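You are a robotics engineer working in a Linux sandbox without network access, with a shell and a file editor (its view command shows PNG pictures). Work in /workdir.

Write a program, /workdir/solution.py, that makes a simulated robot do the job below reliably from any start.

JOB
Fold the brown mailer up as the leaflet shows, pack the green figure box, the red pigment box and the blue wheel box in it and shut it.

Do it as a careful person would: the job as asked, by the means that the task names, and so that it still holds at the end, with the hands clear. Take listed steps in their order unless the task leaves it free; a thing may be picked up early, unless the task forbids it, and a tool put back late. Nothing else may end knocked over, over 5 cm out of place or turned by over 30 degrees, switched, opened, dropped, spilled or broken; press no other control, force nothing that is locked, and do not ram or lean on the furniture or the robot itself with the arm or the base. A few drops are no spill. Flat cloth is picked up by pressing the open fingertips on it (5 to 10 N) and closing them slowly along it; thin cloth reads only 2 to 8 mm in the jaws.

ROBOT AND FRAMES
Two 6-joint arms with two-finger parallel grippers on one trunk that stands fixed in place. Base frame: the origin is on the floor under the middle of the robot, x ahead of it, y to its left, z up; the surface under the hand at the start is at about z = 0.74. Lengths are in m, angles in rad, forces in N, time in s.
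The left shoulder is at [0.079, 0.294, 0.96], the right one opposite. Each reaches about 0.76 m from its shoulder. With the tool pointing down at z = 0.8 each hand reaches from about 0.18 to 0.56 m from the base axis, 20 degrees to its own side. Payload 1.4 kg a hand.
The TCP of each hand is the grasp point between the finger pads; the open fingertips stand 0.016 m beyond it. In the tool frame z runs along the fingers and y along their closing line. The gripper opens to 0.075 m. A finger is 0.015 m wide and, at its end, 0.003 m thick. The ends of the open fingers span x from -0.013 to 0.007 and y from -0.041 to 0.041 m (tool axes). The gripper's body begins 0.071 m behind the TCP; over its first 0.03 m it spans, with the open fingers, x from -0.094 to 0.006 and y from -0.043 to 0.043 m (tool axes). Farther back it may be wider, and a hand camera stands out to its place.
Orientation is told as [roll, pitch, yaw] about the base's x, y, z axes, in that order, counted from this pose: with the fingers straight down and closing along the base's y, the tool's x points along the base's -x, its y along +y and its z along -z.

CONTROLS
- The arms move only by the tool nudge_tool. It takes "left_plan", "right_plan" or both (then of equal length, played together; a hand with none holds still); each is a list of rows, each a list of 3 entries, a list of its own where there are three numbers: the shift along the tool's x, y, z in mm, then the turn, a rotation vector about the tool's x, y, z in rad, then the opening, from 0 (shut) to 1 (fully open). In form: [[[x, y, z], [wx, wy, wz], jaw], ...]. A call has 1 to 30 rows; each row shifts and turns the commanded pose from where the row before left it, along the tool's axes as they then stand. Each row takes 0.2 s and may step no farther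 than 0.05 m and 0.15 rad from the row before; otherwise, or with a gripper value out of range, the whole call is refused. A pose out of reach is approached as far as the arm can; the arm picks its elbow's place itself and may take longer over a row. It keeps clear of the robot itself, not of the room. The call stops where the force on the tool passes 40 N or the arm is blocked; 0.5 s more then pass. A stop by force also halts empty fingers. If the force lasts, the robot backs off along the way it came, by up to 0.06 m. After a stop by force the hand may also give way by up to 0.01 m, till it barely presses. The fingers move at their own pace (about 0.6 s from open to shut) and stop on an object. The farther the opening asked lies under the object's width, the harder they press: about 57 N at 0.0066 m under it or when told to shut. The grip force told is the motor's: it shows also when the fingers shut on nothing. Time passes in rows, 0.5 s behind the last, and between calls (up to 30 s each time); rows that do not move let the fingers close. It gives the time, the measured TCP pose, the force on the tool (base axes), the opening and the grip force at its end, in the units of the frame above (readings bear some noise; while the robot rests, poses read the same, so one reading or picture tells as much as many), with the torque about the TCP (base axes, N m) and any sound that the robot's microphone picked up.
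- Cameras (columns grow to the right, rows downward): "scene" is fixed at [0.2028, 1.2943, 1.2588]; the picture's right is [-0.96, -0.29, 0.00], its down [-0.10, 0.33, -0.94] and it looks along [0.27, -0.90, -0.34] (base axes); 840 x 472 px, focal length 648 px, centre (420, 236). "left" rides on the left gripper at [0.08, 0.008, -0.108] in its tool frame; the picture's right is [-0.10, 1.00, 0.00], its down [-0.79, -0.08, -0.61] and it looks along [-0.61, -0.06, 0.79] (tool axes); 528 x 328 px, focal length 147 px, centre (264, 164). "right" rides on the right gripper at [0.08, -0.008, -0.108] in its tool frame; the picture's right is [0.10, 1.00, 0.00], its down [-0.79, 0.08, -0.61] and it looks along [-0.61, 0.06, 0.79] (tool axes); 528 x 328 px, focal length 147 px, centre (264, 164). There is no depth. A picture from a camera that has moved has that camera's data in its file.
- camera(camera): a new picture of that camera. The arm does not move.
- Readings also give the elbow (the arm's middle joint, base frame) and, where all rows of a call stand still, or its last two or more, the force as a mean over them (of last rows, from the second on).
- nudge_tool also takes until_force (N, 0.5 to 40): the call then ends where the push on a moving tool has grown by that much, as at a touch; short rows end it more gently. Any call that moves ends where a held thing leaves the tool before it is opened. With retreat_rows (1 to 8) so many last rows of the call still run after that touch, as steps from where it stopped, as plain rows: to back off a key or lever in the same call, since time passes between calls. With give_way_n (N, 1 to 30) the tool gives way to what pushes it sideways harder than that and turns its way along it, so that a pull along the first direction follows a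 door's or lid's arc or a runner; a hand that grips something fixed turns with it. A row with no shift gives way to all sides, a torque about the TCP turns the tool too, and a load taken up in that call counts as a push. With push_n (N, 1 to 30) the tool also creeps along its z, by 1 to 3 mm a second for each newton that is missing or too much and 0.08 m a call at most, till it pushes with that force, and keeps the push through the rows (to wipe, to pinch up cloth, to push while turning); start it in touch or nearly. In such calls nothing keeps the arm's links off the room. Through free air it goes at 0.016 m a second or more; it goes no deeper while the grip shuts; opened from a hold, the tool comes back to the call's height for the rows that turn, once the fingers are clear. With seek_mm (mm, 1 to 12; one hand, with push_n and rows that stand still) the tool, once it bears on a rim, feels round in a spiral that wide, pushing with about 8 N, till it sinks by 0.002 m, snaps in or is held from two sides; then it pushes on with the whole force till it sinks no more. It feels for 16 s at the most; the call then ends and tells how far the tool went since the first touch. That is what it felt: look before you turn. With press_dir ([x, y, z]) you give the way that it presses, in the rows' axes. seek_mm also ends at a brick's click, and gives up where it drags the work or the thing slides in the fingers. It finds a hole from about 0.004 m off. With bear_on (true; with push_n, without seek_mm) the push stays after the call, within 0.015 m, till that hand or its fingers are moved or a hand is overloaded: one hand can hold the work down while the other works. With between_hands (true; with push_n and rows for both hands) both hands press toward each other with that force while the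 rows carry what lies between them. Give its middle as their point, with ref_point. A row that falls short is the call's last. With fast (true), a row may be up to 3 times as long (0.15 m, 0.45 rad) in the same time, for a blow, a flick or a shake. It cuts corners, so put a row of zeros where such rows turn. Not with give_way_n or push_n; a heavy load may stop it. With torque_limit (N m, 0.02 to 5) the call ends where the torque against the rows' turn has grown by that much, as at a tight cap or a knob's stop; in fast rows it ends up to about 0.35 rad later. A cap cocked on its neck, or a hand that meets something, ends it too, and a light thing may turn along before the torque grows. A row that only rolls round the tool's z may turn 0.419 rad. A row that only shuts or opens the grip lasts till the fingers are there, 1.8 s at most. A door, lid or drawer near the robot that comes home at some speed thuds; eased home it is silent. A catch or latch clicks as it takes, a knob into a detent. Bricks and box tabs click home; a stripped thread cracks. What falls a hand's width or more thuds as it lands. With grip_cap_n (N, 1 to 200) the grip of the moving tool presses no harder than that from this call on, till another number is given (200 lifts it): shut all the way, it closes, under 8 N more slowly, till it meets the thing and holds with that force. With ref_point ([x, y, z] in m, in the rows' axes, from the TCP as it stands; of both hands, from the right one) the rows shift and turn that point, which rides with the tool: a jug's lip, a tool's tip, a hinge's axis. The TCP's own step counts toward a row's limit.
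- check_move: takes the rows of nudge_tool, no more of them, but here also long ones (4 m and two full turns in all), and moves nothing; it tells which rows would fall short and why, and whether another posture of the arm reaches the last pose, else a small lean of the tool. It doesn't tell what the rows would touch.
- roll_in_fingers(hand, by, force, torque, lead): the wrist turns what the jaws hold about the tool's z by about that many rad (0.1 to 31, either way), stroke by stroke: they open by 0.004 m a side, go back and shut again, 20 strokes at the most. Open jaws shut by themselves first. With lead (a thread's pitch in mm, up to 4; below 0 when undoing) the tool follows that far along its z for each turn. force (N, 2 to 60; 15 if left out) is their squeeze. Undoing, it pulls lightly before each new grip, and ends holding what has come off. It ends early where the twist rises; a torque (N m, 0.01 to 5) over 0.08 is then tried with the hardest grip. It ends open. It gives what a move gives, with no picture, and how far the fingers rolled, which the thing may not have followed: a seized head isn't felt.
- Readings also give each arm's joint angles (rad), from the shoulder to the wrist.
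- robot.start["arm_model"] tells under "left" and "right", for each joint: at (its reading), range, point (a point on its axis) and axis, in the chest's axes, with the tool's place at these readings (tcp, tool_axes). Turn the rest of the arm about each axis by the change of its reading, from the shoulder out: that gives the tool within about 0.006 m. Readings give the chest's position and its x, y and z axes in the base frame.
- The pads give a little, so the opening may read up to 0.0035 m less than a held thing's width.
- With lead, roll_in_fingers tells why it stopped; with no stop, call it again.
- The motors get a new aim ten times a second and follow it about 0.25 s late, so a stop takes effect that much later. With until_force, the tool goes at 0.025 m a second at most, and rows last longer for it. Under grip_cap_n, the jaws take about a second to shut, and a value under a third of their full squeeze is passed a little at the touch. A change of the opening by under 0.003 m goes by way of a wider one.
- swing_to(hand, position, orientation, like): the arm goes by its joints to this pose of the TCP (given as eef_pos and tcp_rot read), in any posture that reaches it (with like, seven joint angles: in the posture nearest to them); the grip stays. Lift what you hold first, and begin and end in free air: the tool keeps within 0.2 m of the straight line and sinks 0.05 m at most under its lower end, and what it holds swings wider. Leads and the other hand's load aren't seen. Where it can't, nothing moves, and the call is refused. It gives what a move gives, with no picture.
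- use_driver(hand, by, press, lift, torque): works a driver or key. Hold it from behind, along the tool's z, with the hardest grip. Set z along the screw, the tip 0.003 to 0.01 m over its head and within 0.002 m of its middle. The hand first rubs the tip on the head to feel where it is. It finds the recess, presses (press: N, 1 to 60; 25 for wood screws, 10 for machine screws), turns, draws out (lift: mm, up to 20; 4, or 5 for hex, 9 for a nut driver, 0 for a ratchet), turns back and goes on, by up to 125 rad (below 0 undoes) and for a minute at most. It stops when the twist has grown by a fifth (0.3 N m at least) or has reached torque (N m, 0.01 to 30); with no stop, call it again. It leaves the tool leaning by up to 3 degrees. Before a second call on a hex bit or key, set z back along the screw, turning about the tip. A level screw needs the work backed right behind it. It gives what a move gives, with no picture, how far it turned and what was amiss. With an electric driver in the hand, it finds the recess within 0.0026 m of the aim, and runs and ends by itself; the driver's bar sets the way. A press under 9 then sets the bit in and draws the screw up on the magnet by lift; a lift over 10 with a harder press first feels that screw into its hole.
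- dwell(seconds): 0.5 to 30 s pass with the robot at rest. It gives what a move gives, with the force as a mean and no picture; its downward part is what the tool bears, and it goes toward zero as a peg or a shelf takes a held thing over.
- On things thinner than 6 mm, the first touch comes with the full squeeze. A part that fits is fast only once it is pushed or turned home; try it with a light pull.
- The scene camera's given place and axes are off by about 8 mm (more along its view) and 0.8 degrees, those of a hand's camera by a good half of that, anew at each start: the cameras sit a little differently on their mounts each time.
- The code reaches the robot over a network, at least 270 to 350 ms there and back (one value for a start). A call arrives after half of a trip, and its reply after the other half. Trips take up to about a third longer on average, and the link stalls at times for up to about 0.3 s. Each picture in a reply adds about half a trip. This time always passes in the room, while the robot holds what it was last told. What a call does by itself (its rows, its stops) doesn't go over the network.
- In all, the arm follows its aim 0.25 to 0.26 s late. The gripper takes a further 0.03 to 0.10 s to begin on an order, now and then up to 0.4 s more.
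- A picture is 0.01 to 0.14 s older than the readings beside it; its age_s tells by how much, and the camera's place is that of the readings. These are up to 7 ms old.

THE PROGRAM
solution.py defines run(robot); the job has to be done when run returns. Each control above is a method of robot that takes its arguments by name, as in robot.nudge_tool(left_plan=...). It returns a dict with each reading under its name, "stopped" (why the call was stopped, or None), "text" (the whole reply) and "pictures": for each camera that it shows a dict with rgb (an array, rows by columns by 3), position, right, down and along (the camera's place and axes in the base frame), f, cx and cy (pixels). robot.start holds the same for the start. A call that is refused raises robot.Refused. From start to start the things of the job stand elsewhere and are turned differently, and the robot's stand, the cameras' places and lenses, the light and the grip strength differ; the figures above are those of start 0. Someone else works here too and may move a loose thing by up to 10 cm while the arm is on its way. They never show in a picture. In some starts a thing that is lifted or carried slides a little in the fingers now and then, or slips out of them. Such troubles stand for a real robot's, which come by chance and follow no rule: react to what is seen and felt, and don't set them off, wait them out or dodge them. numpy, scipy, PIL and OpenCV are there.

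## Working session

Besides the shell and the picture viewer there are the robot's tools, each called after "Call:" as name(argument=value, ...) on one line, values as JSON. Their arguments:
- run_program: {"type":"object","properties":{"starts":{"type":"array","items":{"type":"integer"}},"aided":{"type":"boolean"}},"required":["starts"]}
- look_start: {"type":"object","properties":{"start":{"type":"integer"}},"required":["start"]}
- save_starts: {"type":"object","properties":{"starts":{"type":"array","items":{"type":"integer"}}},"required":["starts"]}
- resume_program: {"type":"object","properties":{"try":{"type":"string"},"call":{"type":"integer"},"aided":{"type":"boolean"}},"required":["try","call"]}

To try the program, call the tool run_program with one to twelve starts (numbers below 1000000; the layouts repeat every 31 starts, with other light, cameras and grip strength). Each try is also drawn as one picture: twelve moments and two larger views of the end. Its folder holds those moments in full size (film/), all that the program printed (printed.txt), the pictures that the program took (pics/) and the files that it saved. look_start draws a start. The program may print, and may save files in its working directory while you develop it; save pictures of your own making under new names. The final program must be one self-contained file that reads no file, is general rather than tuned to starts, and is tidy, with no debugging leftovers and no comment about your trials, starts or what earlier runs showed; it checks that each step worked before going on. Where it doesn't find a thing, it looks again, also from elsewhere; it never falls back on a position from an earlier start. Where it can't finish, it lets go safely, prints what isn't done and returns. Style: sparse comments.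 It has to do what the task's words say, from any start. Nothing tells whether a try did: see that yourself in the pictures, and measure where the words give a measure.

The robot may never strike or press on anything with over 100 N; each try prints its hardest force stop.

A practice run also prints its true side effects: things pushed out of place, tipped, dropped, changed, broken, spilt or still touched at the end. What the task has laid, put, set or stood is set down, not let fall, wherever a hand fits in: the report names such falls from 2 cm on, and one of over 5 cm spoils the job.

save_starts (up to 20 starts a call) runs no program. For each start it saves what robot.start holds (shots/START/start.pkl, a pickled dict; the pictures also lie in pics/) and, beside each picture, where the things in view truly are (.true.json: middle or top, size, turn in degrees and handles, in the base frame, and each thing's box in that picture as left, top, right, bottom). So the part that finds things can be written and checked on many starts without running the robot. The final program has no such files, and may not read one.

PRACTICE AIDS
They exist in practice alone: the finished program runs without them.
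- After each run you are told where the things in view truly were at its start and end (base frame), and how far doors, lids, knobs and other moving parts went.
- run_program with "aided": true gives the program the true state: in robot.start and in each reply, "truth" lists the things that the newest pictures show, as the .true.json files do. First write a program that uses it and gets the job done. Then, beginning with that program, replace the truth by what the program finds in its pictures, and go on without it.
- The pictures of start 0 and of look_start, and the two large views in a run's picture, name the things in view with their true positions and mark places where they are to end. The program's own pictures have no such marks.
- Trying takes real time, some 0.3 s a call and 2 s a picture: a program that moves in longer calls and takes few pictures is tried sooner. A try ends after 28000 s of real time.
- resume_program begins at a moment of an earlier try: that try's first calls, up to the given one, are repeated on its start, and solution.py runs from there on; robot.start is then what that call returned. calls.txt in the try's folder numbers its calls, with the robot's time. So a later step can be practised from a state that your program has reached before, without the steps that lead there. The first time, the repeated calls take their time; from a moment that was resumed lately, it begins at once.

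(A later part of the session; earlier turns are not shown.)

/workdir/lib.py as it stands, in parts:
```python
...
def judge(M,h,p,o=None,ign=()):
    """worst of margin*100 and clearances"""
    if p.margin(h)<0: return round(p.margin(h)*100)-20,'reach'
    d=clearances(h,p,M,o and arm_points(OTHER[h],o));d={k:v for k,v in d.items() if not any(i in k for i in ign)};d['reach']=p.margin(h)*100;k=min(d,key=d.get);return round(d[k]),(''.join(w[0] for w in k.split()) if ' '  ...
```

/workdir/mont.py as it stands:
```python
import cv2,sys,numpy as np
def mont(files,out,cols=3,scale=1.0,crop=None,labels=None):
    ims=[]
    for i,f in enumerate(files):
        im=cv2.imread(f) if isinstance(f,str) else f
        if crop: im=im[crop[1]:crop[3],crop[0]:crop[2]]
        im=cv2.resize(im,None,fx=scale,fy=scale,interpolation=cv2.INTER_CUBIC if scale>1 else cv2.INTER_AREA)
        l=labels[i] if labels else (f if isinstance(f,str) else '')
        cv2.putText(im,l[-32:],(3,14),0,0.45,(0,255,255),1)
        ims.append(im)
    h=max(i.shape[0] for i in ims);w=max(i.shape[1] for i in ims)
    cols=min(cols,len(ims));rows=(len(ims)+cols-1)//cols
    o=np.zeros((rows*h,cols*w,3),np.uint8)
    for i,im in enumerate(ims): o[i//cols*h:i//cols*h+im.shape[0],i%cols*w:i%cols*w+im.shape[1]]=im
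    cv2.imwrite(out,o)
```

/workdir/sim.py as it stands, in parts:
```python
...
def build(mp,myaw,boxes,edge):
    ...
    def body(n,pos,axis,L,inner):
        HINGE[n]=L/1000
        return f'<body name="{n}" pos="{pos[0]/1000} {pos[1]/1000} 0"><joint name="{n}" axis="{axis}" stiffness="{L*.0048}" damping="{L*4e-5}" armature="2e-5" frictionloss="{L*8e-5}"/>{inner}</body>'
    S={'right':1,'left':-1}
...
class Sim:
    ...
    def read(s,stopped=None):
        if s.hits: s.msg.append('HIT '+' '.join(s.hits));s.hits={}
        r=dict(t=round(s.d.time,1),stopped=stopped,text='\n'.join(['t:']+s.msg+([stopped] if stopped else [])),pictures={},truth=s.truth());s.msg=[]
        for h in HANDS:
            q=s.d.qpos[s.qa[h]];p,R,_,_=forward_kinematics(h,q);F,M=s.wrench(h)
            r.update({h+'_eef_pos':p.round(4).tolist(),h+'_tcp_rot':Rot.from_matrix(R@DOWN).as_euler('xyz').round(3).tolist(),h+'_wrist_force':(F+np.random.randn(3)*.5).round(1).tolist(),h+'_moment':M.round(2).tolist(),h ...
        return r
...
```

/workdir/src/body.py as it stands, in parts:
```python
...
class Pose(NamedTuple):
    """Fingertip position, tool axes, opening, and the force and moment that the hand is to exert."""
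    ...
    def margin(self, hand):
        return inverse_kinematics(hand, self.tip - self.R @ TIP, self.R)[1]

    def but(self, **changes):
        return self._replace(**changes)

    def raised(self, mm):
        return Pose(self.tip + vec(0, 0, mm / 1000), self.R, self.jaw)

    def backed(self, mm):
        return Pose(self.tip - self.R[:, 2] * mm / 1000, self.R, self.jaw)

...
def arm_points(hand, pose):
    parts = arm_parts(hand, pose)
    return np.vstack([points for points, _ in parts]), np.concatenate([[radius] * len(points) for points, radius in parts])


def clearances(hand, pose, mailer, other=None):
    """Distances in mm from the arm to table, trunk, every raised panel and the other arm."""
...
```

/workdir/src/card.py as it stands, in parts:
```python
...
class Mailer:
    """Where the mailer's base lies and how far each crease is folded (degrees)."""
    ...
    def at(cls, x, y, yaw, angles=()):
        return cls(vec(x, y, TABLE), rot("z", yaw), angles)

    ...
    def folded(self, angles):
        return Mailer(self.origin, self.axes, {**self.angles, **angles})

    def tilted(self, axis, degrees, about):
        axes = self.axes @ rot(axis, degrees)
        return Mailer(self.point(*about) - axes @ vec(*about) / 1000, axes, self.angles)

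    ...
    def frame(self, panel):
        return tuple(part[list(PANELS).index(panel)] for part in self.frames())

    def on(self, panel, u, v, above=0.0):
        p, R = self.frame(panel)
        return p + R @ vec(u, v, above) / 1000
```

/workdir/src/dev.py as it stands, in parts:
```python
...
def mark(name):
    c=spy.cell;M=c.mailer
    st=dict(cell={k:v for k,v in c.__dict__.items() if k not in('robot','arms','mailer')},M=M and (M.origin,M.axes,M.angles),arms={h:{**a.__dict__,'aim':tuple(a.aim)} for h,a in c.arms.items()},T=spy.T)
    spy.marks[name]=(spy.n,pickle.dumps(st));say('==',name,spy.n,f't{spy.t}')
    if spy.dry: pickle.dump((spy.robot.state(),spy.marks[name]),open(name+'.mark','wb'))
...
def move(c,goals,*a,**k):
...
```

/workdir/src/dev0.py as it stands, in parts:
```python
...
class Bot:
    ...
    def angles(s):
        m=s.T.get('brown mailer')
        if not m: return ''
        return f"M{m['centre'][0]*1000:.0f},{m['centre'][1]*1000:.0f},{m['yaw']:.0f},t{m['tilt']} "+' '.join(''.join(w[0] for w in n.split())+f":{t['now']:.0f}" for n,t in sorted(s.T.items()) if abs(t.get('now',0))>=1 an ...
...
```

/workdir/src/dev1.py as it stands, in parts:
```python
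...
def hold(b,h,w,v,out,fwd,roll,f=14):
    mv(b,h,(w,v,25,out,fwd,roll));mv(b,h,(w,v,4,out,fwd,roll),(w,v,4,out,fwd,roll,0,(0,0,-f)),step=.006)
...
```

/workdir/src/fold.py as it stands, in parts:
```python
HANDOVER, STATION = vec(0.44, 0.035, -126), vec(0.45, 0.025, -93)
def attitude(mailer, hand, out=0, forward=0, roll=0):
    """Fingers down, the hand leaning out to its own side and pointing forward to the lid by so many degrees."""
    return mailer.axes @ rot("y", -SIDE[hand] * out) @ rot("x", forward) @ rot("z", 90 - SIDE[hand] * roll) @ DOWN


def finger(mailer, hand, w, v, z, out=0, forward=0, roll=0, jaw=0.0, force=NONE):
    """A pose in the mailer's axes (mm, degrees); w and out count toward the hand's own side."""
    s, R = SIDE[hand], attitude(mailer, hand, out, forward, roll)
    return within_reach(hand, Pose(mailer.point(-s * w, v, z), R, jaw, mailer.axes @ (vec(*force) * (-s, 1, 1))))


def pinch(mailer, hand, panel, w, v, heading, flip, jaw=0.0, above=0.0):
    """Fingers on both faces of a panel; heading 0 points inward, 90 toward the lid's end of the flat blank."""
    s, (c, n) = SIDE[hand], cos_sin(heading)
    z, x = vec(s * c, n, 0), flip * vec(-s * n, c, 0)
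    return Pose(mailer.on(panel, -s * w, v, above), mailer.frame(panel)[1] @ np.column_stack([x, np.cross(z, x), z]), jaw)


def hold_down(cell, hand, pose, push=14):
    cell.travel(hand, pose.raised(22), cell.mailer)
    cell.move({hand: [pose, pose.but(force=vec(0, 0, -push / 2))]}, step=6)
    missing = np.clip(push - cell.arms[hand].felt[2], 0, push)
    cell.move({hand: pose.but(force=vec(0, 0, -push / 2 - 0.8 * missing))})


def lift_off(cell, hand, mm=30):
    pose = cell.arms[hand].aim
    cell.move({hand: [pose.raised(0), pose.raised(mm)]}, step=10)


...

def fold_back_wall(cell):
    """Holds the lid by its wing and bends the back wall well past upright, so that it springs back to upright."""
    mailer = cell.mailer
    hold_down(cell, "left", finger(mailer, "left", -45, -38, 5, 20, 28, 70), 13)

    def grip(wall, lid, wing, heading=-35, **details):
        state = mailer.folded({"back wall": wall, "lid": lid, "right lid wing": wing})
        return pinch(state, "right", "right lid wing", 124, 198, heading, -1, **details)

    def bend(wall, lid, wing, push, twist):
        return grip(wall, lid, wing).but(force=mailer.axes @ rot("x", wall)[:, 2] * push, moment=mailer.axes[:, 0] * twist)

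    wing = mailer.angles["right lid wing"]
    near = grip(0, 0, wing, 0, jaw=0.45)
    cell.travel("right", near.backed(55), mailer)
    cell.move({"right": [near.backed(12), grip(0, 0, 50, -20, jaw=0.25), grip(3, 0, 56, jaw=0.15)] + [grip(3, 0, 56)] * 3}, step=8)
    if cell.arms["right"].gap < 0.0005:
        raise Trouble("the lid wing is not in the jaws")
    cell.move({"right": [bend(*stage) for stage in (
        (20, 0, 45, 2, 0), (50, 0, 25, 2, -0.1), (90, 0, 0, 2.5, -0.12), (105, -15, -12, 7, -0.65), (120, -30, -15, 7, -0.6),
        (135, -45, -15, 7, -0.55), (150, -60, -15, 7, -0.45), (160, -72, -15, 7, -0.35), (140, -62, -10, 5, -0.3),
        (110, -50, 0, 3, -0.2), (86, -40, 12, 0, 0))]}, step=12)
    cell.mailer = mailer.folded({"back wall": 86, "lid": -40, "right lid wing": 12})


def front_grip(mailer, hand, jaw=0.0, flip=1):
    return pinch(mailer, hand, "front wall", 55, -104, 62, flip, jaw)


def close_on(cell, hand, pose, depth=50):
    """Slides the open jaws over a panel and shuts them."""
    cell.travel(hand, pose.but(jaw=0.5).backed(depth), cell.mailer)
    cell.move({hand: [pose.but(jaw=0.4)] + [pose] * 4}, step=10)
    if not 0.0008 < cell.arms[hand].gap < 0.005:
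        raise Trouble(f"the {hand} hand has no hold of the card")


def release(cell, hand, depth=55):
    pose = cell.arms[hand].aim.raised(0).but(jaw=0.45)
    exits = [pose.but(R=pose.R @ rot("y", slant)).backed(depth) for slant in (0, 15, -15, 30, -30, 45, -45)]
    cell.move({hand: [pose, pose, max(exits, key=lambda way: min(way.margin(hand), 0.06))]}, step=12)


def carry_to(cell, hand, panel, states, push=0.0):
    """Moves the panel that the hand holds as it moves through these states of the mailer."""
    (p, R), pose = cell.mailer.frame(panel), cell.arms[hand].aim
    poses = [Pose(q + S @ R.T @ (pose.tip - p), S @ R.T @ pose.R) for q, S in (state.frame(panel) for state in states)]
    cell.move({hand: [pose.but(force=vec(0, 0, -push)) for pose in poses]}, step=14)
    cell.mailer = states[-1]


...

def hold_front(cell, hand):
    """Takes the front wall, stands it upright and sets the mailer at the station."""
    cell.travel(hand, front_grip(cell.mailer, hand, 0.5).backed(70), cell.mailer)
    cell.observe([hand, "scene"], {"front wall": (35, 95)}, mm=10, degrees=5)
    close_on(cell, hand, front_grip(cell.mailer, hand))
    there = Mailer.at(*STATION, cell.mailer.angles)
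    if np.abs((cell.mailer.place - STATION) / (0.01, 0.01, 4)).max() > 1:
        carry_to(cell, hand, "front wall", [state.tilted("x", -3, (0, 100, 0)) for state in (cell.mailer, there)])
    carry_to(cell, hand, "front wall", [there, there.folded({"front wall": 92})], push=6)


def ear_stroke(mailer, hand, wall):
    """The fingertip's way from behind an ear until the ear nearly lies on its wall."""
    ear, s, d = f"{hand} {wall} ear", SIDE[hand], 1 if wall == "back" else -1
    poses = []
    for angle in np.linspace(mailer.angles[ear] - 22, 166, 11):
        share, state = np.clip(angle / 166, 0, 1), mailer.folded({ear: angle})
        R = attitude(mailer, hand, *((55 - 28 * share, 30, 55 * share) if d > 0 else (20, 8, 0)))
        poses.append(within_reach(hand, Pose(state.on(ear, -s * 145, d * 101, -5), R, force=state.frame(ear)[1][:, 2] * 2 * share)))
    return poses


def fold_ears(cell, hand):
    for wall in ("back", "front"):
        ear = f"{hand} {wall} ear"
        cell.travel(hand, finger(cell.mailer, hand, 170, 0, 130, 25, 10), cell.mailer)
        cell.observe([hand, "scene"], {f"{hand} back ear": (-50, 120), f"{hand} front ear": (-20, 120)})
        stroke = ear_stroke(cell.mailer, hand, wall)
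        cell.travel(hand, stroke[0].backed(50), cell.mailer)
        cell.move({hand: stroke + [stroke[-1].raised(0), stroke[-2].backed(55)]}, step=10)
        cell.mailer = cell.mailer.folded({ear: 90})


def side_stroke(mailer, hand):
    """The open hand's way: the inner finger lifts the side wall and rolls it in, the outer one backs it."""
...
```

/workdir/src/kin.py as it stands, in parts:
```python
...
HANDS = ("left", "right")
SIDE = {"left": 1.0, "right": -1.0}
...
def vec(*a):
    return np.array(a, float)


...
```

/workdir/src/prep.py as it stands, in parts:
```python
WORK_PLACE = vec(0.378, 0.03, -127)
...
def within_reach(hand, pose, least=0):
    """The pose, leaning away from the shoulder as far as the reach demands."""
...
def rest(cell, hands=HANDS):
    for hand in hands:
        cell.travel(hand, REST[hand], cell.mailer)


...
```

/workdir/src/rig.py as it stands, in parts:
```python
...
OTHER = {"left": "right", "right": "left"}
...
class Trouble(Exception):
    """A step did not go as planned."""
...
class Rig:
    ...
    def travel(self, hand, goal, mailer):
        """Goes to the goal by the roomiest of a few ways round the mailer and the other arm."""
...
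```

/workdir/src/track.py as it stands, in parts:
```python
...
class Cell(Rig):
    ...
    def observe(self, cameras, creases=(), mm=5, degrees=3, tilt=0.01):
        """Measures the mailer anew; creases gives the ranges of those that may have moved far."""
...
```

```bash
cd /workdir && python - <<'E'
s=open('src/fold.py').read()
a=s.index('def fold_back_wall');b=s.index('def front_grip')
s=s[:a]+'''def wing_grip(mailer, wall, lid, wing, push=0.0, twist=0.0, heading=-35, jaw=0.0):
    """The right hand on the right lid wing with back wall, lid and wing at these angles, pushing the wall forward."""
    state = mailer.folded({"back wall": wall, "lid": lid, "right lid wing": wing})
    pose = pinch(state, "right", "right lid wing", 124, 198, heading, -1, jaw)
    return pose.but(force=state.frame("back wall")[1][:, 2] * push, moment=mailer.axes[:, 0] * twist)


def raise_back_wall(cell):
    """Takes the lid by its wing and bends the back wall up; the right hand keeps its hold."""
    mailer, wing = cell.mailer, cell.mailer.angles["right lid wing"]
    hold_down(cell, "left", finger(mailer, "left", -45, -38, 5, 20, 28, 70), 13)
    near = wing_grip(mailer, 0, 0, wing, heading=0, jaw=0.45)
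    cell.travel("right", near.backed(55), mailer)
    cell.move({"right": [near.backed(12), wing_grip(mailer, 0, 0, 50, heading=-20, jaw=0.25), wing_grip(mailer, 3, 0, 56, jaw=0.15)]
               + [wing_grip(mailer, 3, 0, 56)] * 3}, step=8)
    check_hold(cell, "right")
    cell.move({"right": [wing_grip(mailer, *stage) for stage in (
        (20, 0, 45, 2, 0), (50, 0, 25, 2, -0.1), (90, 0, 0, 2.5, -0.12), (105, -15, -12, 7, -0.65), (120, -30, -15, 7, -0.6),
        (90, -20, 0, 3, -0.2), (62, -8, 12))]}, step=12)
    cell.mailer = mailer.folded({"back wall": 62, "lid": -8, "right lid wing": 12})
    lift_off(cell, "left", 60)


def set_back_wall(cell):
    """Bends the back wall far past upright and the lid back, so that the wall springs back to nearly upright."""
    cell.move({"right": [wing_grip(cell.mailer, *stage) for stage in (
        (90, -15, 0, 4, -0.3), (120, -30, -15, 7, -0.6), (135, -45, -15, 7, -0.55), (150, -60, -15, 7, -0.45),
        (160, -72, -15, 7, -0.35), (140, -62, -10, 5, -0.3), (110, -50, 0, 3, -0.2), (88, -42, 12))]}, step=12)
    cell.mailer = cell.mailer.folded({"back wall": 80, "lid": -35, "right lid wing": 10, "left back ear": -30, "right back ear": -30})


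'''+s[b:]
s=s.replace('''    cell.move({hand: [pose.but(jaw=0.4)] + [pose] * 4}, step=10)
    if not 0.0008 < cell.arms[hand].gap < 0.005:
        raise Trouble(f"the {hand} hand has no hold of the card")
''','''    cell.move({hand: [pose.but(jaw=0.4)] + [pose] * 4}, step=10)
    check_hold(cell, hand)


def check_hold(cell, hand):
    if not 0.0008 < cell.arms[hand].gap < 0.005:
        raise Trouble(f"the {hand} hand has no hold of the card")
''')
a=s.index('def carry_to');b=s.index('def hold_front')
s=s[:a]+'''def following(cell, hand, panel, states, push=0.0):
    """The poses of a hand that holds a panel while the mailer goes through these states."""
    (p, R), pose = cell.mailer.frame(panel), cell.arms[hand].aim
    return [Pose(q + S @ R.T @ (pose.tip - p), S @ R.T @ pose.R, force=vec(0, 0, -push)) for q, S in (state.frame(panel) for state in states)]


def carry_to(cell, hand, panel, states, push=0.0):
    cell.move({hand: following(cell, hand, panel, states, push)}, step=14)
    cell.mailer = states[-1]


def fold_front_wall(cell):
    """The right hand, still on the wing, tips the blank back so that the left can take the front wall and bend it up."""
    def tipped(place, tilt, front, **angles):
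        return Mailer.at(*place, cell.mailer.angles).folded({"front wall": front, **angles}).tilted("x", -tilt, (0, 61.5, 0))

    rest(cell, ["left"])
    carry_to(cell, "right", "right lid wing", [tipped(HANDOVER, 25, 0).folded({"back wall": 48, "right lid wing": 20})])
    cell.travel("left", front_grip(cell.mailer, "left", 0.5, -1).backed(55).raised(45), cell.mailer)
    cell.observe(["left", "scene"], mm=10, degrees=5, tilt=5)
    close_on(cell, "left", front_grip(cell.mailer, "left", flip=-1))
    states = [tipped(HANDOVER, tilt, 60 - 2 * tilt).folded({"back wall": 70 - tilt}) for tilt in (20, 10, 0)]
    cell.move({"left": following(cell, "left", "front wall", states, 6), "right": following(cell, "right", "right lid wing", states)}, step=12)
    cell.mailer = states[-1]
    set_back_wall(cell)
    release(cell, "right")
    rest(cell, ["right"])
    carry_to(cell, "left", "front wall", [tipped(HANDOVER, 0, 80)], push=6)
    carry_to(cell, "left", "front wall", [tipped(HANDOVER, 4, 50), tipped(STATION, 4, 50)])
    carry_to(cell, "left", "front wall", [tipped(STATION, 0, wall) for wall in (60, 85, 115, 85, 62)], push=6)
    release(cell, "left")


'''+s[b:]
open('src/fold.py','w').write(s)
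E
./x 'raise_back_wall(c);fold_front_wall(c);mark("f");hold_front(c,"left");mark("h")' -r 039_start21:w
```

```text
resume 039_start21 172
```

Call:
resume_program(try="039_start21", call=172, aided=true)

```text
start 21: the program ran to its end; ended at 488 s after 31 calls; force stops 0; side effects: mailer front is still touched; picture: runs/046_start21/film.png
truly, at the start (base frame, m): brown mailer middle [0.433, 0.253, 0.741], turned -86.0 degrees; green figure box middle [0.36, -0.09, 0.748], turned -18.0 degrees; brown mailer inside top [0.437, 0.253, 0.743], turned -86.0 degrees; red pigment box middle [0.724, -0.081, 0.748], turned 67.0 degrees; blue wheel box middle [0.598, -0.004, 0.748], turned -85.0 degrees; brown mailer front wall middle [0.335, 0.246, 0.741], turned to 0.0 degrees (shut 90.0, open 0.0); brown mailer left front ear middle [0.327, 0.373, 0.741], turned to -0.0 degrees (shut 90.0, open 0.0); brown mailer right front ear middle [0.346, 0.118, 0.741], turned to -0.0 degrees (shut 90.0, open 0.0); brown mailer left outer wall middle [0.423, 0.392, 0.741], turned to 0.0 degrees (shut 90.0, open 0.0); brown mailer right outer wall middle [0.443, 0.113, 0.741], turned to 0.0 degrees (shut 90.0, open 0.0); brown mailer left wall top middle [0.42, 0.432, 0.741], turned to 0.0 degrees (shut 90.0, open 0.0); brown mailer back wall middle [0.531, 0.26, 0.741], turned to -0.0 degrees (shut 90.0, open 0.0); brown mailer right wall top middle [0.446, 0.073, 0.741], turned to 0.0 degrees (shut 90.0, open 0.0); brown mailer right inner wall middle [0.449, 0.034, 0.741], turned to 0.0 degrees (shut 90.0, open 0.0); brown mailer left inner wall middle [0.417, 0.471, 0.741], turned to 0.0 degrees (shut 90.0, open 0.0); brown mailer left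 back ear middle [0.52, 0.387, 0.741], turned to 0.0 degrees (shut 90.0, open 0.0)
truly, at the end (base frame, m): brown mailer middle [0.448, 0.019, 0.741], turned -94.0 degrees; green figure box middle [0.351, -0.327, 0.748], turned 0.0 degrees; brown mailer inside top [0.452, 0.019, 0.743], turned -94.0 degrees; red pigment box middle [0.57, -0.326, 0.748], turned 0.0 degrees; blue wheel box middle [0.459, -0.326, 0.748], turned -2.0 degrees; brown mailer front wall middle [0.387, 0.023, 0.778], turned to 91.5 degrees (shut 90.0, open 0.0); brown mailer left front ear middle [0.395, 0.15, 0.777], turned to 0.1 degrees (shut 90.0, open 0.0); brown mailer left outer wall middle [0.456, 0.159, 0.742], turned to 0.2 degrees (shut 90.0, open 0.0); brown mailer left wall top middle [0.459, 0.199, 0.742], turned to 0.1 degrees (shut 90.0, open 0.0); brown mailer left back ear middle [0.537, 0.141, 0.77], turned to -1.0 degrees (shut 90.0, open 0.0); brown mailer back wall middle [0.529, 0.014, 0.772], turned to 56.3 degrees (shut 90.0, open 0.0); brown mailer left inner wall middle [0.461, 0.238, 0.742], turned to -0.1 degrees (shut 90.0, open 0.0); brown mailer right front ear middle [0.379, -0.104, 0.777], turned to 0.1 degrees (shut 90.0, open 0.0); brown mailer right outer wall middle [0.439, -0.121, 0.742], turned to 0.1 degrees (shut 90.0, open 0.0); brown mailer left lid wing middle [0.609, 0.129, 0.832], turned to 0.1 degrees (shut 90.0, open 0.0); brown mailer lid middle [0.601, 0.01, 0.832], turned to -26.8 degrees (shut 90.0, open 0.0)
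truly, parts that move: brown mailer front wall turns from 90 (shut) to 0 (open) degrees: 0 at the start, 0 to 91.5 on the way, 91.5 at the end; brown mailer left front ear turns from 90 (shut) to 0 (open) degrees: -0 at the start, -0 to 0.1 on the way, 0.1 at the end; brown mailer right front ear turns from 90 (shut) to 0 (open) degrees: -0 at the start, -0 to 0.1 on the way, 0.1 at the end; brown mailer left outer wall turns from 90 (shut) to 0 (open) degrees: 0 at the start, 0 to 0.3 on the way, 0.2 at the end; brown mailer right outer wall turns from 90 (shut) to 0 (open) degrees: 0 at the start, 0 to 0.4 on the way, 0.1 at the end; brown mailer left wall top turns from 90 (shut) to 0 (open) degrees: 0 at the start, 0 to 0.2 on the way, 0.1 at the end; brown mailer back wall turns from 90 (shut) to 0 (open) degrees: -0 at the start, -0 to 91.4 on the way, 56.3 at the end; brown mailer right wall top turns from 90 (shut) to 0 (open) degrees: 0 at the start, 0 to 0 on the way, -0 at the end
```

```bash
cd /workdir && ./lg
```

```text
# runs/046_start21
start rlw:34 M:381,29,-124,0
hold_down L45,-39,9 e0,-1,4 F-1,-5,14 
hold_down L45,-39,9 e0,-1,4 F-1,-4,13 
raise_back_w R110,195,35 e-0,-1,0 F0,-1,-0 g2.1 rlw:56
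raise_back_w R123,128,122 e0,0,1 F1,-1,-0 g2.1 bw:63 l:-8 rlw:13 M:384,30,-122,0
lift_off L43,-40,65 e-2,-2,0 F1,-0,-0 
carry_to R94,225,59 e-0,-3,2 F0,-3,1 g2.1 bw:44 rlw:20 M:443,35,-125,20
 est-true 4.0,4.3,1.2 fw-3 bw+7 l-7 s0.90
close_on L-55,-104,-0 e0,0,-0 F-1,-1,0 g2.1 
fold_front_w L-49,-87,-17 e0,-1,-4 F-0,-3,3 g2.1 R142,60,142 e-1,-3,-3 F-2,1,-1 g2.1 fw:59 bw:63 M:435,31,-127,0
set_back_wal R127,101,124 e4,-2,-0 F4,2,4 g2.1 bw:85 l:-39 rlw:12 M:438,35,-126,0
release R167,118,153 e-0,-1,-0 F-0,2,-0 g34 bw:61 l:-27 rlw:8
carry_to L-58,-73,40 e-3,-4,-3 F-1,-2,6 g2.1 fw:79
carry_to L3,-85,49 e0,3,4 F-0,1,0 g2.1 fw:46 bw:58 M:450,19,-94,7
carry_to L-55,-88,28 e-0,-4,-1 F-0,-0,4 g2.1 fw:63 M:442,21,-93,0
release L-80,-105,83 e1,-1,1 F0,2,-2 g34 fw:55
== f 195 t466.8
 est-true -2.3,5.0,1.2 bw+5 lbe-26 llw-3 l-6 s0.81
close_on L-54,-82,39 e1,4,3 F-0,1,2 g2.1 M:444,20,-93,1
carry_to L-55,-75,46 e0,-2,-0 F1,0,0 g2.1 M:447,18,-94,3
carry_to L-55,-63,37 e-0,-1,1 F-2,-1,7 g2.4 fw:91 M:448,19,-94,0
== h 203 t488.3
== end 203 t488.3
```

```bash
cd /workdir && cat > /tmp/t.py <<'E'
exec(open('/workdir/lib.py').read())
for place in [(.44,.035,-126),(.43,.035,-118),(.44,.035,-112),(.44,.03,-106),(.43,.03,-106),(.44,.03,-100)]:
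    M=Mailer.at(*place);o=[]
    for fw,fl in ((55,-1),(115,-1),(55,1),(92,1)):
        S=M.folded({'front wall':fw,'back wall':80,'lid':-35});p=front_grip(S,'left',flip=fl);o.append(judge(S,'left',p,None,['front']))
        if fw==55:o.append(judge(S,'left',p.backed(55),None,['front']))
    print(place,o);o=[]
    for w,l,g in ((62,-8,12),(90,-10,10),(120,-30,-15),(140,-50,-15),(160,-72,-15),(110,-50,0),(82,-38,12)):
        S=M.folded({'front wall':60,'back wall':w,'lid':l,'right lid wing':g});p=pinch(S,'right','right lid wing',124,198,-35,-1);H=finger(M, "left", -45, -38, 5, 20, 28, 70);o.append(judge(S,'right',p,H,['lid']))
    print('   ',o,judge(S,'right',p.backed(55),None,['right lid wing']),judge(S,'left',H,None,['table']))
E
python /tmp/t.py
```

```text
(0.44, 0.035, -126) [(30, 'table'), (70, 'table'), (-59, 'reach'), (8, 'reach'), (-27, 'reach'), (19, 'reach')]
    [(39, 'tf'), (39, 'tf'), (38, 'oa'), (27, 'oa'), (22, 'oa'), (39, 'tf'), (39, 'tf')] (55, 'reach') (0, 'fw')
(0.43, 0.035, -118) [(30, 'table'), (70, 'table'), (-30, 'reach'), (33, 'table'), (20, 'reach'), (37, 'reach')]
    [(39, 'tf'), (39, 'tf'), (38, 'oa'), (27, 'oa'), (22, 'oa'), (39, 'tf'), (39, 'tf')] (52, 'reach') (0, 'fw')
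(0.44, 0.035, -112) [(30, 'table'), (60, 'reach'), (1, 'reach'), (33, 'table'), (39, 'reach'), (41, 'table')]
    [(39, 'tf'), (39, 'tf'), (38, 'oa'), (27, 'oa'), (22, 'oa'), (39, 'tf'), (39, 'tf')] (41, 'reach') (0, 'fw')
(0.44, 0.03, -106) [(30, 'table'), (46, 'reach'), (16, 'reach'), (33, 'table'), (34, 'reach'), (41, 'table')]
    [(39, 'tf'), (39, 'tf'), (38, 'oa'), (27, 'oa'), (22, 'oa'), (39, 'tf'), (35, 'reach')] (-20, 'reach') (0, 'fw')
(0.43, 0.03, -106) [(30, 'table'), (42, 'reach'), (17, 'llw'), (33, 'table'), (31, 'reach'), (41, 'table')]
    [(39, 'tf'), (39, 'tf'), (38, 'oa'), (27, 'oa'), (22, 'oa'), (39, 'tf'), (39, 'tf')] (8, 'reach') (0, 'fw')
(0.44, 0.03, -100) [(30, 'table'), (33, 'reach'), (15, 'llw'), (33, 'table'), (30, 'reach'), (41, 'table')]
    [(4, 'reach'), (39, 'tf'), (38, 'oa'), (27, 'oa'), (22, 'oa'), (36, 'reach'), (-42, 'reach')] (-75, 'reach') (0, 'fw')
```

```bash
cd /workdir && python - <<'E'
s=open('src/fold.py').read()
a=s.index('def set_back_wall');b=s.index('def front_grip')
s=s[:a]+'''def set_back_wall(cell):
    """Presses the back wall far past upright under the standing lid, so that it springs back to nearly upright."""
    def pressing(wall, lid, wing, push):
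        pose = wing_grip(cell.mailer, wall, lid, wing)
        return pose.but(force=cell.mailer.axes @ (0, -0.3, -1) * push, moment=cell.mailer.axes @ (-0.05, -0.03, 0) * push)

    cell.move({"right": [pressing(*stage) for stage in (
        (90, -15, 0, 3), (105, -20, -10, 8), (120, -30, -15, 9), (135, -45, -15, 9), (150, -60, -15, 9),
        (160, -72, -15, 9), (140, -62, -10, 6), (110, -50, 0, 3), (88, -42, 12, 0))]}, step=12)
    cell.mailer = cell.mailer.folded({"back wall": 80, "lid": -35, "right lid wing": 10, "left back ear": -30, "right back ear": -30})


'''+s[b:]
s=s.replace("    set_back_wall(cell)\n","    mark('z')\n    set_back_wall(cell)\n")
open('src/fold.py','w').write(s)
E
./x 'spy.quiet=1;raise_back_wall(c);fold_front_wall(c);mark("f");hold_front(c,"left");mark("h")' -r 039_start21:w -s set_back_wall
```

```text
resume 039_start21 172
```

Call:
resume_program(try="039_start21", call=172, aided=true)

```text
start 21: the program ran to its end; ended at 496 s after 39 calls; force stops 0; side effects: mailer front is still touched; picture: runs/047_start21/film.png
truly, at the start (base frame, m): brown mailer middle [0.433, 0.253, 0.741], turned -86.0 degrees; green figure box middle [0.36, -0.09, 0.748], turned -18.0 degrees; brown mailer inside top [0.437, 0.253, 0.743], turned -86.0 degrees; red pigment box middle [0.724, -0.081, 0.748], turned 67.0 degrees; blue wheel box middle [0.598, -0.004, 0.748], turned -85.0 degrees; brown mailer front wall middle [0.335, 0.246, 0.741], turned to 0.0 degrees (shut 90.0, open 0.0); brown mailer left front ear middle [0.327, 0.373, 0.741], turned to -0.0 degrees (shut 90.0, open 0.0); brown mailer right front ear middle [0.346, 0.118, 0.741], turned to -0.0 degrees (shut 90.0, open 0.0); brown mailer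 left outer wall middle [0.423, 0.392, 0.741], turned to 0.0 degrees (shut 90.0, open 0.0); brown mailer right outer wall middle [0.443, 0.113, 0.741], turned to 0.0 degrees (shut 90.0, open 0.0); brown mailer left wall top middle [0.42, 0.432, 0.741], turned to 0.0 degrees (shut 90.0, open 0.0); brown mailer back wall middle [0.531, 0.26, 0.741], turned to -0.0 degrees (shut 90.0, open 0.0); brown mailer right wall top middle [0.446, 0.073, 0.741], turned to 0.0 degrees (shut 90.0, open 0.0); brown mailer right inner wall middle [0.449, 0.034, 0.741], turned to 0.0 degrees (shut 90.0, open 0.0); brown mailer left inner wall middle [0.417, 0.471, 0.741], turned to 0.0 degrees (shut 90.0, open 0.0); brown mailer left back ear middle [0.52, 0.387, 0.741], turned to 0.0 degrees (shut 90.0, open 0.0)
truly, at the end (base frame, m): brown mailer middle [0.448, 0.018, 0.741], turned -94.0 degrees; green figure box middle [0.351, -0.327, 0.748], turned 0.0 degrees; brown mailer inside top [0.452, 0.018, 0.743], turned -94.0 degrees; red pigment box middle [0.57, -0.326, 0.748], turned 0.0 degrees; blue wheel box middle [0.459, -0.326, 0.748], turned -2.0 degrees; brown mailer front wall middle [0.388, 0.022, 0.778], turned to 91.2 degrees (shut 90.0, open 0.0); brown mailer left front ear middle [0.396, 0.15, 0.777], turned to 0.1 degrees (shut 90.0, open 0.0); brown mailer left outer wall middle [0.458, 0.158, 0.742], turned to 0.1 degrees (shut 90.0, open 0.0); brown mailer left wall top middle [0.46, 0.198, 0.742], turned to 0.1 degrees (shut 90.0, open 0.0); brown mailer back wall middle [0.524, 0.013, 0.775], turned to 66.0 degrees (shut 90.0, open 0.0); brown mailer left back ear middle [0.536, 0.14, 0.772], turned to -9.3 degrees (shut 90.0, open 0.0); brown mailer left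 inner wall middle [0.463, 0.237, 0.742], turned to -0.1 degrees (shut 90.0, open 0.0); brown mailer right front ear middle [0.379, -0.105, 0.777], turned to 0.1 degrees (shut 90.0, open 0.0); brown mailer left lid wing middle [0.597, 0.128, 0.841], turned to 0.1 degrees (shut 90.0, open 0.0); brown mailer lid middle [0.589, 0.009, 0.841], turned to -32.5 degrees (shut 90.0, open 0.0); brown mailer right outer wall middle [0.439, -0.121, 0.742], turned to 0.0 degrees (shut 90.0, open 0.0)
truly, parts that move: brown mailer front wall turns from 90 (shut) to 0 (open) degrees: 0 at the start, 0 to 91.2 on the way, 91.2 at the end; brown mailer left front ear turns from 90 (shut) to 0 (open) degrees: -0 at the start, -0 to 0.1 on the way, 0.1 at the end; brown mailer right front ear turns from 90 (shut) to 0 (open) degrees: -0 at the start, -0 to 0.1 on the way, 0.1 at the end; brown mailer left outer wall turns from 90 (shut) to 0 (open) degrees: 0 at the start, 0 to 0.8 on the way, 0.1 at the end; brown mailer right outer wall turns from 90 (shut) to 0 (open) degrees: 0 at the start, 0 to 0.3 on the way, 0 at the end; brown mailer left wall top turns from 90 (shut) to 0 (open) degrees: 0 at the start, 0 to 0.2 on the way, 0.1 at the end; brown mailer back wall turns from 90 (shut) to 0 (open) degrees: -0 at the start, -0 to 147 on the way, 66 at the end; brown mailer right wall top turns from 90 (shut) to 0 (open) degrees: 0 at the start, 0 to 0 on the way, -0 at the end
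```

```bash
cd /workdir && ./lg 25
```

```text
# runs/047_start21
carry_to R94,226,59 e-1,-2,3 F0,-2,0 g2.1 bw:44 rlw:20 M:443,35,-125,20
 est-true 3.8,3.9,0.3 fw-4 bw+8 l-7 s0.91
fold_front_w L-49,-88,-17 e1,-1,-5 F0,-3,3 g2.1 R143,58,142 e-0,-2,-3 F-2,1,-1 g2.1 fw:59 bw:63 M:435,32,-127,0
== z 188 t441.9
set_back_wal R130,84,138 e6,6,2 F6,3,6 g2.1 bw:81 rlw:2 M:437,32,-126,1
set_back_wal R129,48,134 e6,-6,-0 F3,3,10 g2.1 bw:110 l:-28 rlw:-10
set_back_wal R128,23,123 e5,-10,-6 F1,2,7 g2.1 bw:131 l:-43 rlw:-15
set_back_wal R129,15,116 e6,-4,-1 F5,3,12 g2.1 bw:138 lbe:-3 rbe:-3 l:-50
set_back_wal R128,10,109 e5,3,8 F10,4,20 g2.1 bw:143 rbe:-11 l:-55 rlw:-13
set_back_wal R128,7,103 e5,4,14 F17,5,25 g2.1 bw:147 rbe:-21 l:-60
set_back_wal R129,19,106 e6,-5,-4 F4,1,5 g2.1 bw:145 rbe:-24 l:-68 rlw:-11
set_back_wal R131,58,119 e7,-10,-6 F4,-1,3 g2.1 bw:118 lbe:-9 rbe:-9 l:-61 rlw:0
set_back_wal R131,96,124 e7,-7,-1 F5,-1,3 g2.1 bw:90 l:-45 rlw:12
release R168,118,154 e0,-1,0 F-1,0,-0 g34 bw:72 l:-33 rlw:7
carry_to L-56,-72,40 e-1,-3,-4 F-0,-2,4 g2.1 fw:80 M:437,34,-127,0
carry_to L4,-88,49 e1,-0,5 F0,0,-0 g2.1 fw:46 bw:69 M:447,21,-94,7
carry_to L-56,-89,28 e-1,-5,-1 F1,-0,5 g2.1 fw:63 M:442,23,-93,0
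release L-80,-105,83 e1,-1,1 F1,0,-0 g34 fw:55
== f 203 t474.0
 est-true -2.8,3.4,0.4 lbe-8 llw-3 s0.82
close_on L-54,-83,39 e1,3,3 F-1,-0,1 g2.4 bw:67
carry_to L-54,-75,45 e0,-2,-1 F-0,-1,1 g2.4 M:447,18,-94,2
carry_to L-54,-62,37 e1,-0,2 F0,-2,6 g2.4 fw:91 M:448,18,-94,0
== h 211 t495.5
== end 211 t495.5
```

```bash
cd /workdir && python - <<'E'
s=open('src/fold.py').read()
a=s.index('def set_back_wall');b=s.index('def front_grip')
s=s[:a]+s[b:]
s=s.replace('''def raise_back_wall(cell):
    """Takes the lid by its wing and bends the back wall up; the right hand keeps its hold."""''','''def fold_back_wall(cell):
    """Takes the lid by its wing and bends the back wall far past upright, so that it springs back to upright."""''')
s=s.replace('''        (90, -20, 0, 3, -0.2), (62, -8, 12))]}, step=12)
    cell.mailer = mailer.folded({"back wall": 62, "lid": -8, "right lid wing": 12})''','''        (135, -45, -15, 7, -0.55), (150, -60, -15, 7, -0.45), (160, -72, -15, 7, -0.35), (140, -52, -10, 5, -0.3),
        (110, -15, -10, 2, 0), (92, 12, -10, 0, 0.15), (84, -8, 10))]}, step=12)
    cell.mailer = mailer.folded({"back wall": 84, "lid": -8, "right lid wing": 10, "left back ear": -20, "right back ear": -20})''')
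a=s.index('    states = [tipped(HANDOVER, tilt, 60');b=s.index('def hold_front')
s=s[:a]+'''    release(cell, "right")
    rest(cell, ["right"])
    carry_to(cell, "left", "front wall", [tipped(HANDOVER, 24, 10), tipped(STATION, 22, 22), tipped(STATION, 0, 55)])
    carry_to(cell, "left", "front wall", [tipped(STATION, 0, wall) for wall in (60, 85, 105, 85, 62)], push=5)
    release(cell, "left")
    cell.mailer = cell.mailer.folded({"back wall": 78, "front wall": 52})


'''+s[b:]
s=s.replace('.folded({"back wall": 48, "right lid wing": 20})','.folded({"back wall": 62})').replace("def tipped(place, tilt, front, **angles)","def tipped(place, tilt, front)").replace('{"front wall": front, **angles}','{"front wall": front}')
s=s.replace("mailer.angles[ear] - 22, 166, 11","mailer.angles[ear] - (45 if d > 0 else 22), 166, 12")
open('src/fold.py','w').write(s)
E
cat > /tmp/t.py <<'E'
exec(open('/workdir/lib.py').read())
M=Mailer.at(*WORK_PLACE);H=finger(M, "left", -45, -38, 5, 20, 28, 70)
print([judge(M.folded({'back wall':w,'lid':l,'right lid wing':g}),'right',wing_grip(M,w,l,g),H,['lid']) for w,l,g in ((140,-52,-10),(110,-15,-10),(92,12,-10),(84,-8,10))],judge(M.folded({'back wall':92,'lid':12}),'left',H,None,['table']))
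for h in HANDS:
  for bw,l,e in ((75,-10,-20),(85,-5,-20)):
    S=Mailer.at(*STATION).folded({'front wall':91,'back wall':bw,'lid':l,'right lid wing':8,h+' back ear':e,h+' front ear':0});H=front_grip(S,OTHER[h])
    st=ear_stroke(S,h,'back');print(h,bw,[judge(S,h,p,H) for p in (st[0].backed(50),st[0].backed(25),st[0])],*[judge(S,h,p,H,[h+' back ear']) for p in st[1:]])
  st=ear_stroke(S,h,'front');print(' front',*[judge(S.folded({h+' back ear':88}),h,p,H,[h+' front ear']) for p in st[::2]+st[-1:]])
  print(' side',*[judge(S,h,p,H,[h+' back ear',h+' front ear']) for p in side_stroke(S,h)])
print([judge(S.folded({'front wall':f}),'left',front_grip(S.folded({'front wall':f}),'left',flip=-1),None,['front']) for f in (95,100,105,110)])
E
python /tmp/t.py
```

```text
[(27, 'oa'), (39, 'tf'), (39, 'tf'), (39, 'tf')] (42, 'tf')
left 75 [(4, 'lbe'), (2, 'lbe'), (4, 'lbe')] (17, 'llw') (22, 'lfe') (29, 'lfe') (38, 'table') (36, 'llw') (37, 'llw') (34, 'llw') (36, 'llw') (28, 'lfe') (20, 'lfe') (11, 'lfe')
left 85 [(6, 'lbe'), (0, 'lbe'), (2, 'lbe')] (13, 'llw') (23, 'llw') (33, 'lfe') (33, 'llw') (20, 'llw') (16, 'llw') (12, 'llw') (10, 'llw') (9, 'llw') (3, 'lid') (0, 'lid')
 front (40, 'table') (39, 'table') (25, 'llw') (10, 'llw') (5, 'lbe') (15, 'fw') (4, 'fw')
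 side (-15, 'table') (22, 'reach') (52, 'reach') (24, 'llw') (18, 'llw') (15, 'llw') (18, 'llw') (23, 'llw') (23, 'llw') (22, 'lid') (21, 'lid')
right 75 [(4, 'rbe'), (2, 'rbe'), (4, 'rbe')] (18, 'rlw') (22, 'rfe') (29, 'rfe') (37, 'rlw') (29, 'rlw') (30, 'rlw') (26, 'rlw') (27, 'rlw') (28, 'rfe') (20, 'rfe') (11, 'rfe')
right 85 [(6, 'rbe'), (0, 'rbe'), (2, 'rbe')] (13, 'rlw') (23, 'rlw') (31, 'rlw') (30, 'rlw') (18, 'rlw') (9, 'rlw') (7, 'rlw') (2, 'rlw') (5, 'rlw') (3, 'lid') (0, 'lid')
 front (40, 'table') (39, 'table') (17, 'rlw') (3, 'rlw') (2, 'rlw') (15, 'fw') (4, 'fw')
 side (-15, 'table') (29, 'table') (52, 'rlw') (19, 'rlw') (16, 'rlw') (7, 'rlw') (10, 'rlw') (15, 'rlw') (17, 'rlw') (17, 'rlw') (16, 'rlw')
[(25, 'reach'), (16, 'llw'), (1, 'llw'), (-14, 'llw')]
```

```bash
cd /workdir && python - <<'E'
s=open('src/fold.py').read()
s=s.replace('''(140, -52, -10, 5, -0.3),
        (110, -15, -10, 2, 0), (92, 12, -10, 0, 0.15), (84, -8, 10))]}, step=12)''','''(140, -62, -10, 5, -0.3),
        (110, -50, 0, 3, -0.2), (86, -40, 12))]}, step=12)''').replace('"back wall": 84, "lid": -8, "right lid wing": 10, "left back ear": -20, "right back ear": -20','"back wall": 86, "lid": -40, "right lid wing": 12')
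s=s.replace('.folded({"back wall": 62})','.folded({"back wall": 62, "lid": -32, "left back ear": -10, "right back ear": -10})').replace('(60, 85, 105, 85, 62)','(60, 85, 115, 85, 62)').replace('"back wall": 78, "front wall": 52','"back wall": 68, "front wall": 55')
s=s.replace("mailer.angles[ear] - (45 if d > 0 else 22), 166, 12","mailer.angles[ear] - 22, 166, 11")
s=s.replace('''[:, 2] * 2 * share)))
    return poses''','''[:, 2] * 2 * share)))
    return [poses[0].but(tip=poses[0].tip + mailer.axes @ (0, 0.014 + 0.014 * d, 0))] + poses[1:]''')
open('src/fold.py','w').write(s)
E
cat > /tmp/t.py <<'E'
exec(open('/workdir/lib.py').read())
for h in HANDS:
  for bw,l,e in ((66,-33,-12),(75,-33,-25)):
    S=Mailer.at(*STATION).folded({'front wall':91,'back wall':bw,'lid':l,'right lid wing':8,h+' back ear':e,h+' front ear':0});H=front_grip(S,OTHER[h])
    st=ear_stroke(S,h,'back');print(h,bw,[judge(S,h,p,H) for p in (st[0].backed(50),st[0].backed(25),st[0])],*[judge(S.folded({'back wall':90}),h,p,H,[h+' back ear']) for p in st[2:]])
E
python /tmp/t.py
```

```text
left 66 [(12, 'lbe'), (13, 'lbe'), (13, 'lbe')] (30, 'lfe') (27, 'llw') (23, 'llw') (23, 'llw') (21, 'llw') (17, 'bw') (13, 'bw') (4, 'lid') (0, 'bw')
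left 75 [(11, 'lbe'), (10, 'lbe'), (9, 'llw')] (27, 'lfe') (34, 'llw') (28, 'llw') (29, 'llw') (26, 'llw') (25, 'lid') (21, 'lid') (12, 'bw') (0, 'bw')
right 66 [(12, 'rbe'), (13, 'rbe'), (13, 'rbe')] (30, 'rfe') (28, 'rlw') (18, 'rlw') (17, 'rlw') (14, 'rlw') (17, 'rlw') (13, 'bw') (4, 'lid') (0, 'bw')
right 75 [(11, 'rbe'), (10, 'rbe'), (10, 'rbe')] (27, 'rfe') (35, 'rlw') (24, 'rlw') (22, 'rlw') (18, 'rlw') (20, 'rlw') (21, 'lid') (12, 'bw') (0, 'bw')
```

```bash
cd /workdir && cat > law.py <<'E'
import numpy as np
def update(s,dt):
    q=s.d.qpos[s.hq];r=s.m.qpos_spring[s.hq]
    s.peak=np.maximum(s.peak,np.abs(q));y=np.radians(17)+.38*np.maximum(0,s.peak-np.radians(17))
    r=s.m.qpos_spring[s.hq]=np.clip(r,q-y,q+np.maximum(np.radians(17),.65*y));x=np.minimum(y,s.peak)/.24+1e-6;soft=.6*np.clip((s.peak-.2)/.4,0,1)
    s.m.jnt_stiffness[s.hj]+=.3*(s.k0*np.tanh(x)/x*(1-soft+soft*np.clip(np.abs(q)/(s.peak+1e-6)*2-1,0,1)**5)-s.m.jnt_stiffness[s.hj])
E
sed -i 's/frictionloss="{L\*8e-5}"/frictionloss="{L*5e-5}"/' sim.py
cat > /tmp/t.py <<'E'
exec(open('/workdir/lib.py').read())
import itertools
def sc(h,angle,b,rad,a):
    S=Mailer.at(*STATION).folded({'front wall':91,'back wall':np.interp(angle,(0,90,160),(80,75,65)),'lid':-33,'right lid wing':8,h+' back ear':angle,h+' front ear':0});H=front_grip(S,OTHER[h]);ear=h+' back ear'
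    p=Pose(S.on(ear,-SIDE[h]*(99.8+rad),61.5+b,-7),attitude(S,h,*a))
    if p.margin(h)<.12: return -9
    d=clearances(h,p,S,arm_points(OTHER[h],H));e=d.pop(ear);d['table']+=8
    return min(min(d.values()),15)+min(e,2.5)*4
for angle in (0,45,90,125,160):
    o=sorted(((round(min(sc(h,angle,20,45,a) for h in HANDS)),a) for a in itertools.product((10,25,40,55),(10,25,40),(0,30,60,90))),reverse=True);print(angle,*o[:9])
E
python /tmp/t.py
```

```text
0 (22, (40, 25, 0)) (21, (55, 25, 0)) (17, (55, 10, 0)) (17, (40, 40, 90)) (17, (40, 40, 30)) (16, (25, 40, 90)) (16, (25, 40, 60)) (16, (25, 40, 30)) (16, (10, 40, 90))
45 (25, (55, 10, 60)) (24, (55, 25, 30)) (24, (55, 10, 30)) (21, (40, 25, 30)) (20, (55, 10, 0)) (20, (25, 10, 90)) (19, (55, 25, 0)) (19, (40, 40, 0)) (19, (25, 25, 0))
90 (25, (55, 40, 0)) (25, (55, 25, 30)) (25, (55, 25, 0)) (25, (55, 10, 90)) (25, (55, 10, 60)) (25, (40, 40, 30)) (25, (40, 40, 0)) (25, (40, 25, 60)) (25, (40, 25, 30))
125 (25, (55, 40, 0)) (25, (55, 25, 60)) (25, (55, 25, 30)) (25, (55, 25, 0)) (25, (55, 10, 90)) (25, (55, 10, 60)) (25, (40, 40, 30)) (25, (40, 40, 0)) (25, (40, 25, 90))
160 (25, (55, 10, 90)) (25, (40, 10, 90)) (25, (40, 10, 60)) (25, (25, 25, 0)) (25, (25, 10, 60)) (25, (10, 40, 0)) (25, (10, 25, 30)) (25, (10, 25, 0)) (24, (40, 25, 90))
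```

```bash
cd /workdir && python - <<'E'
s=open('src/fold.py').read()
a=s.index('def ear_stroke');b=s.index('def fold_ears')
s=s[:a]+'''def ear_stroke(mailer, hand, wall):
    """The fingertip's way from behind an ear until the ear nearly lies on its wall; the free back wall gives way to it."""
    ear, back, poses = f"{hand} {wall} ear", wall == "back", []
    for angle in np.linspace(mailer.angles[ear] - 22, 170, 11):
        share = np.clip(angle / 170, 0, 1)
        state = mailer.folded({ear: angle, "back wall": np.interp(angle, (-20, 45, 90, 170), (mailer.angles["back wall"], 85, 78, 58))})
        R = attitude(mailer, hand, *((50 - 28 * share, 25 + 8 * share) if back else (20, 8)))
        tip = state.on(ear, -SIDE[hand] * 145, 85 if back else -101, -5)
        poses.append(within_reach(hand, Pose(tip, R, force=state.frame(ear)[1][:, 2] * 2 * share)))
    return [poses[0].but(tip=poses[0].tip + mailer.axes @ (0, 0.028 * back, 0))] + poses[1:]


'''+s[b:]
s=s.replace('''for wall in ("back", "front"):''','''for wall in ("front", "back"):''')
s=s.replace('''{f"{hand} back ear": (-50, 120), f"{hand} front ear": (-20, 120)}''','''{"back wall": (45, 95), f"{hand} back ear": (-50, 120), f"{hand} front ear": (-20, 120)}''')
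open('src/fold.py','w').write(s)
E
cat > /tmp/t.py <<'E'
exec(open('/workdir/lib.py').read())
for h in HANDS:
  for bw,l,e in ((66,-33,-12),(75,-33,-25)):
    S=Mailer.at(*STATION).folded({'front wall':91,'back wall':bw,'lid':l,'right lid wing':8,h+' back ear':e,h+' front ear':88});H=front_grip(S,OTHER[h])
    st=ear_stroke(S,h,'back');print(h,bw,[judge(S,h,p,H) for p in (st[0].backed(50),st[0].backed(25),st[0])],*[judge(S,h,p,H,[h+' back ear']) for p in st[1:]])
E
python /tmp/t.py
```

```text
left 66 [(13, 'lbe'), (9, 'lbe'), (7, 'lbe')] (14, 'table') (21, 'table') (24, 'table') (24, 'table') (27, 'table') (12, 'lfe') (8, 'lfe') (11, 'lfe') (16, 'lfe') (3, 'fw')
left 75 [(9, 'lbe'), (6, 'lbe'), (7, 'lbe')] (15, 'table') (20, 'table') (23, 'table') (24, 'table') (26, 'table') (16, 'lfe') (9, 'lfe') (11, 'lfe') (17, 'lfe') (2, 'bw')
right 66 [(13, 'rbe'), (9, 'rbe'), (7, 'rbe')] (14, 'table') (21, 'table') (24, 'table') (24, 'table') (27, 'table') (12, 'rfe') (8, 'rfe') (11, 'rfe') (16, 'rfe') (3, 'fw')
right 75 [(9, 'rbe'), (6, 'rbe'), (7, 'rbe')] (15, 'table') (20, 'table') (23, 'table') (24, 'table') (26, 'table') (16, 'rfe') (9, 'rfe') (11, 'rfe') (17, 'rfe') (2, 'bw')
```

```bash
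cd /workdir && sed -i 's/mailer.angles\[ear\] - 22, 170, 11/mailer.angles[ear] - 22, 167, 11/' src/fold.py && ./x 'fold_ears(c,"right");mark("e");roll_side(c,"right")' -r 043_start21:h -s roll_side
```

```text
resume 043_start21 214
```

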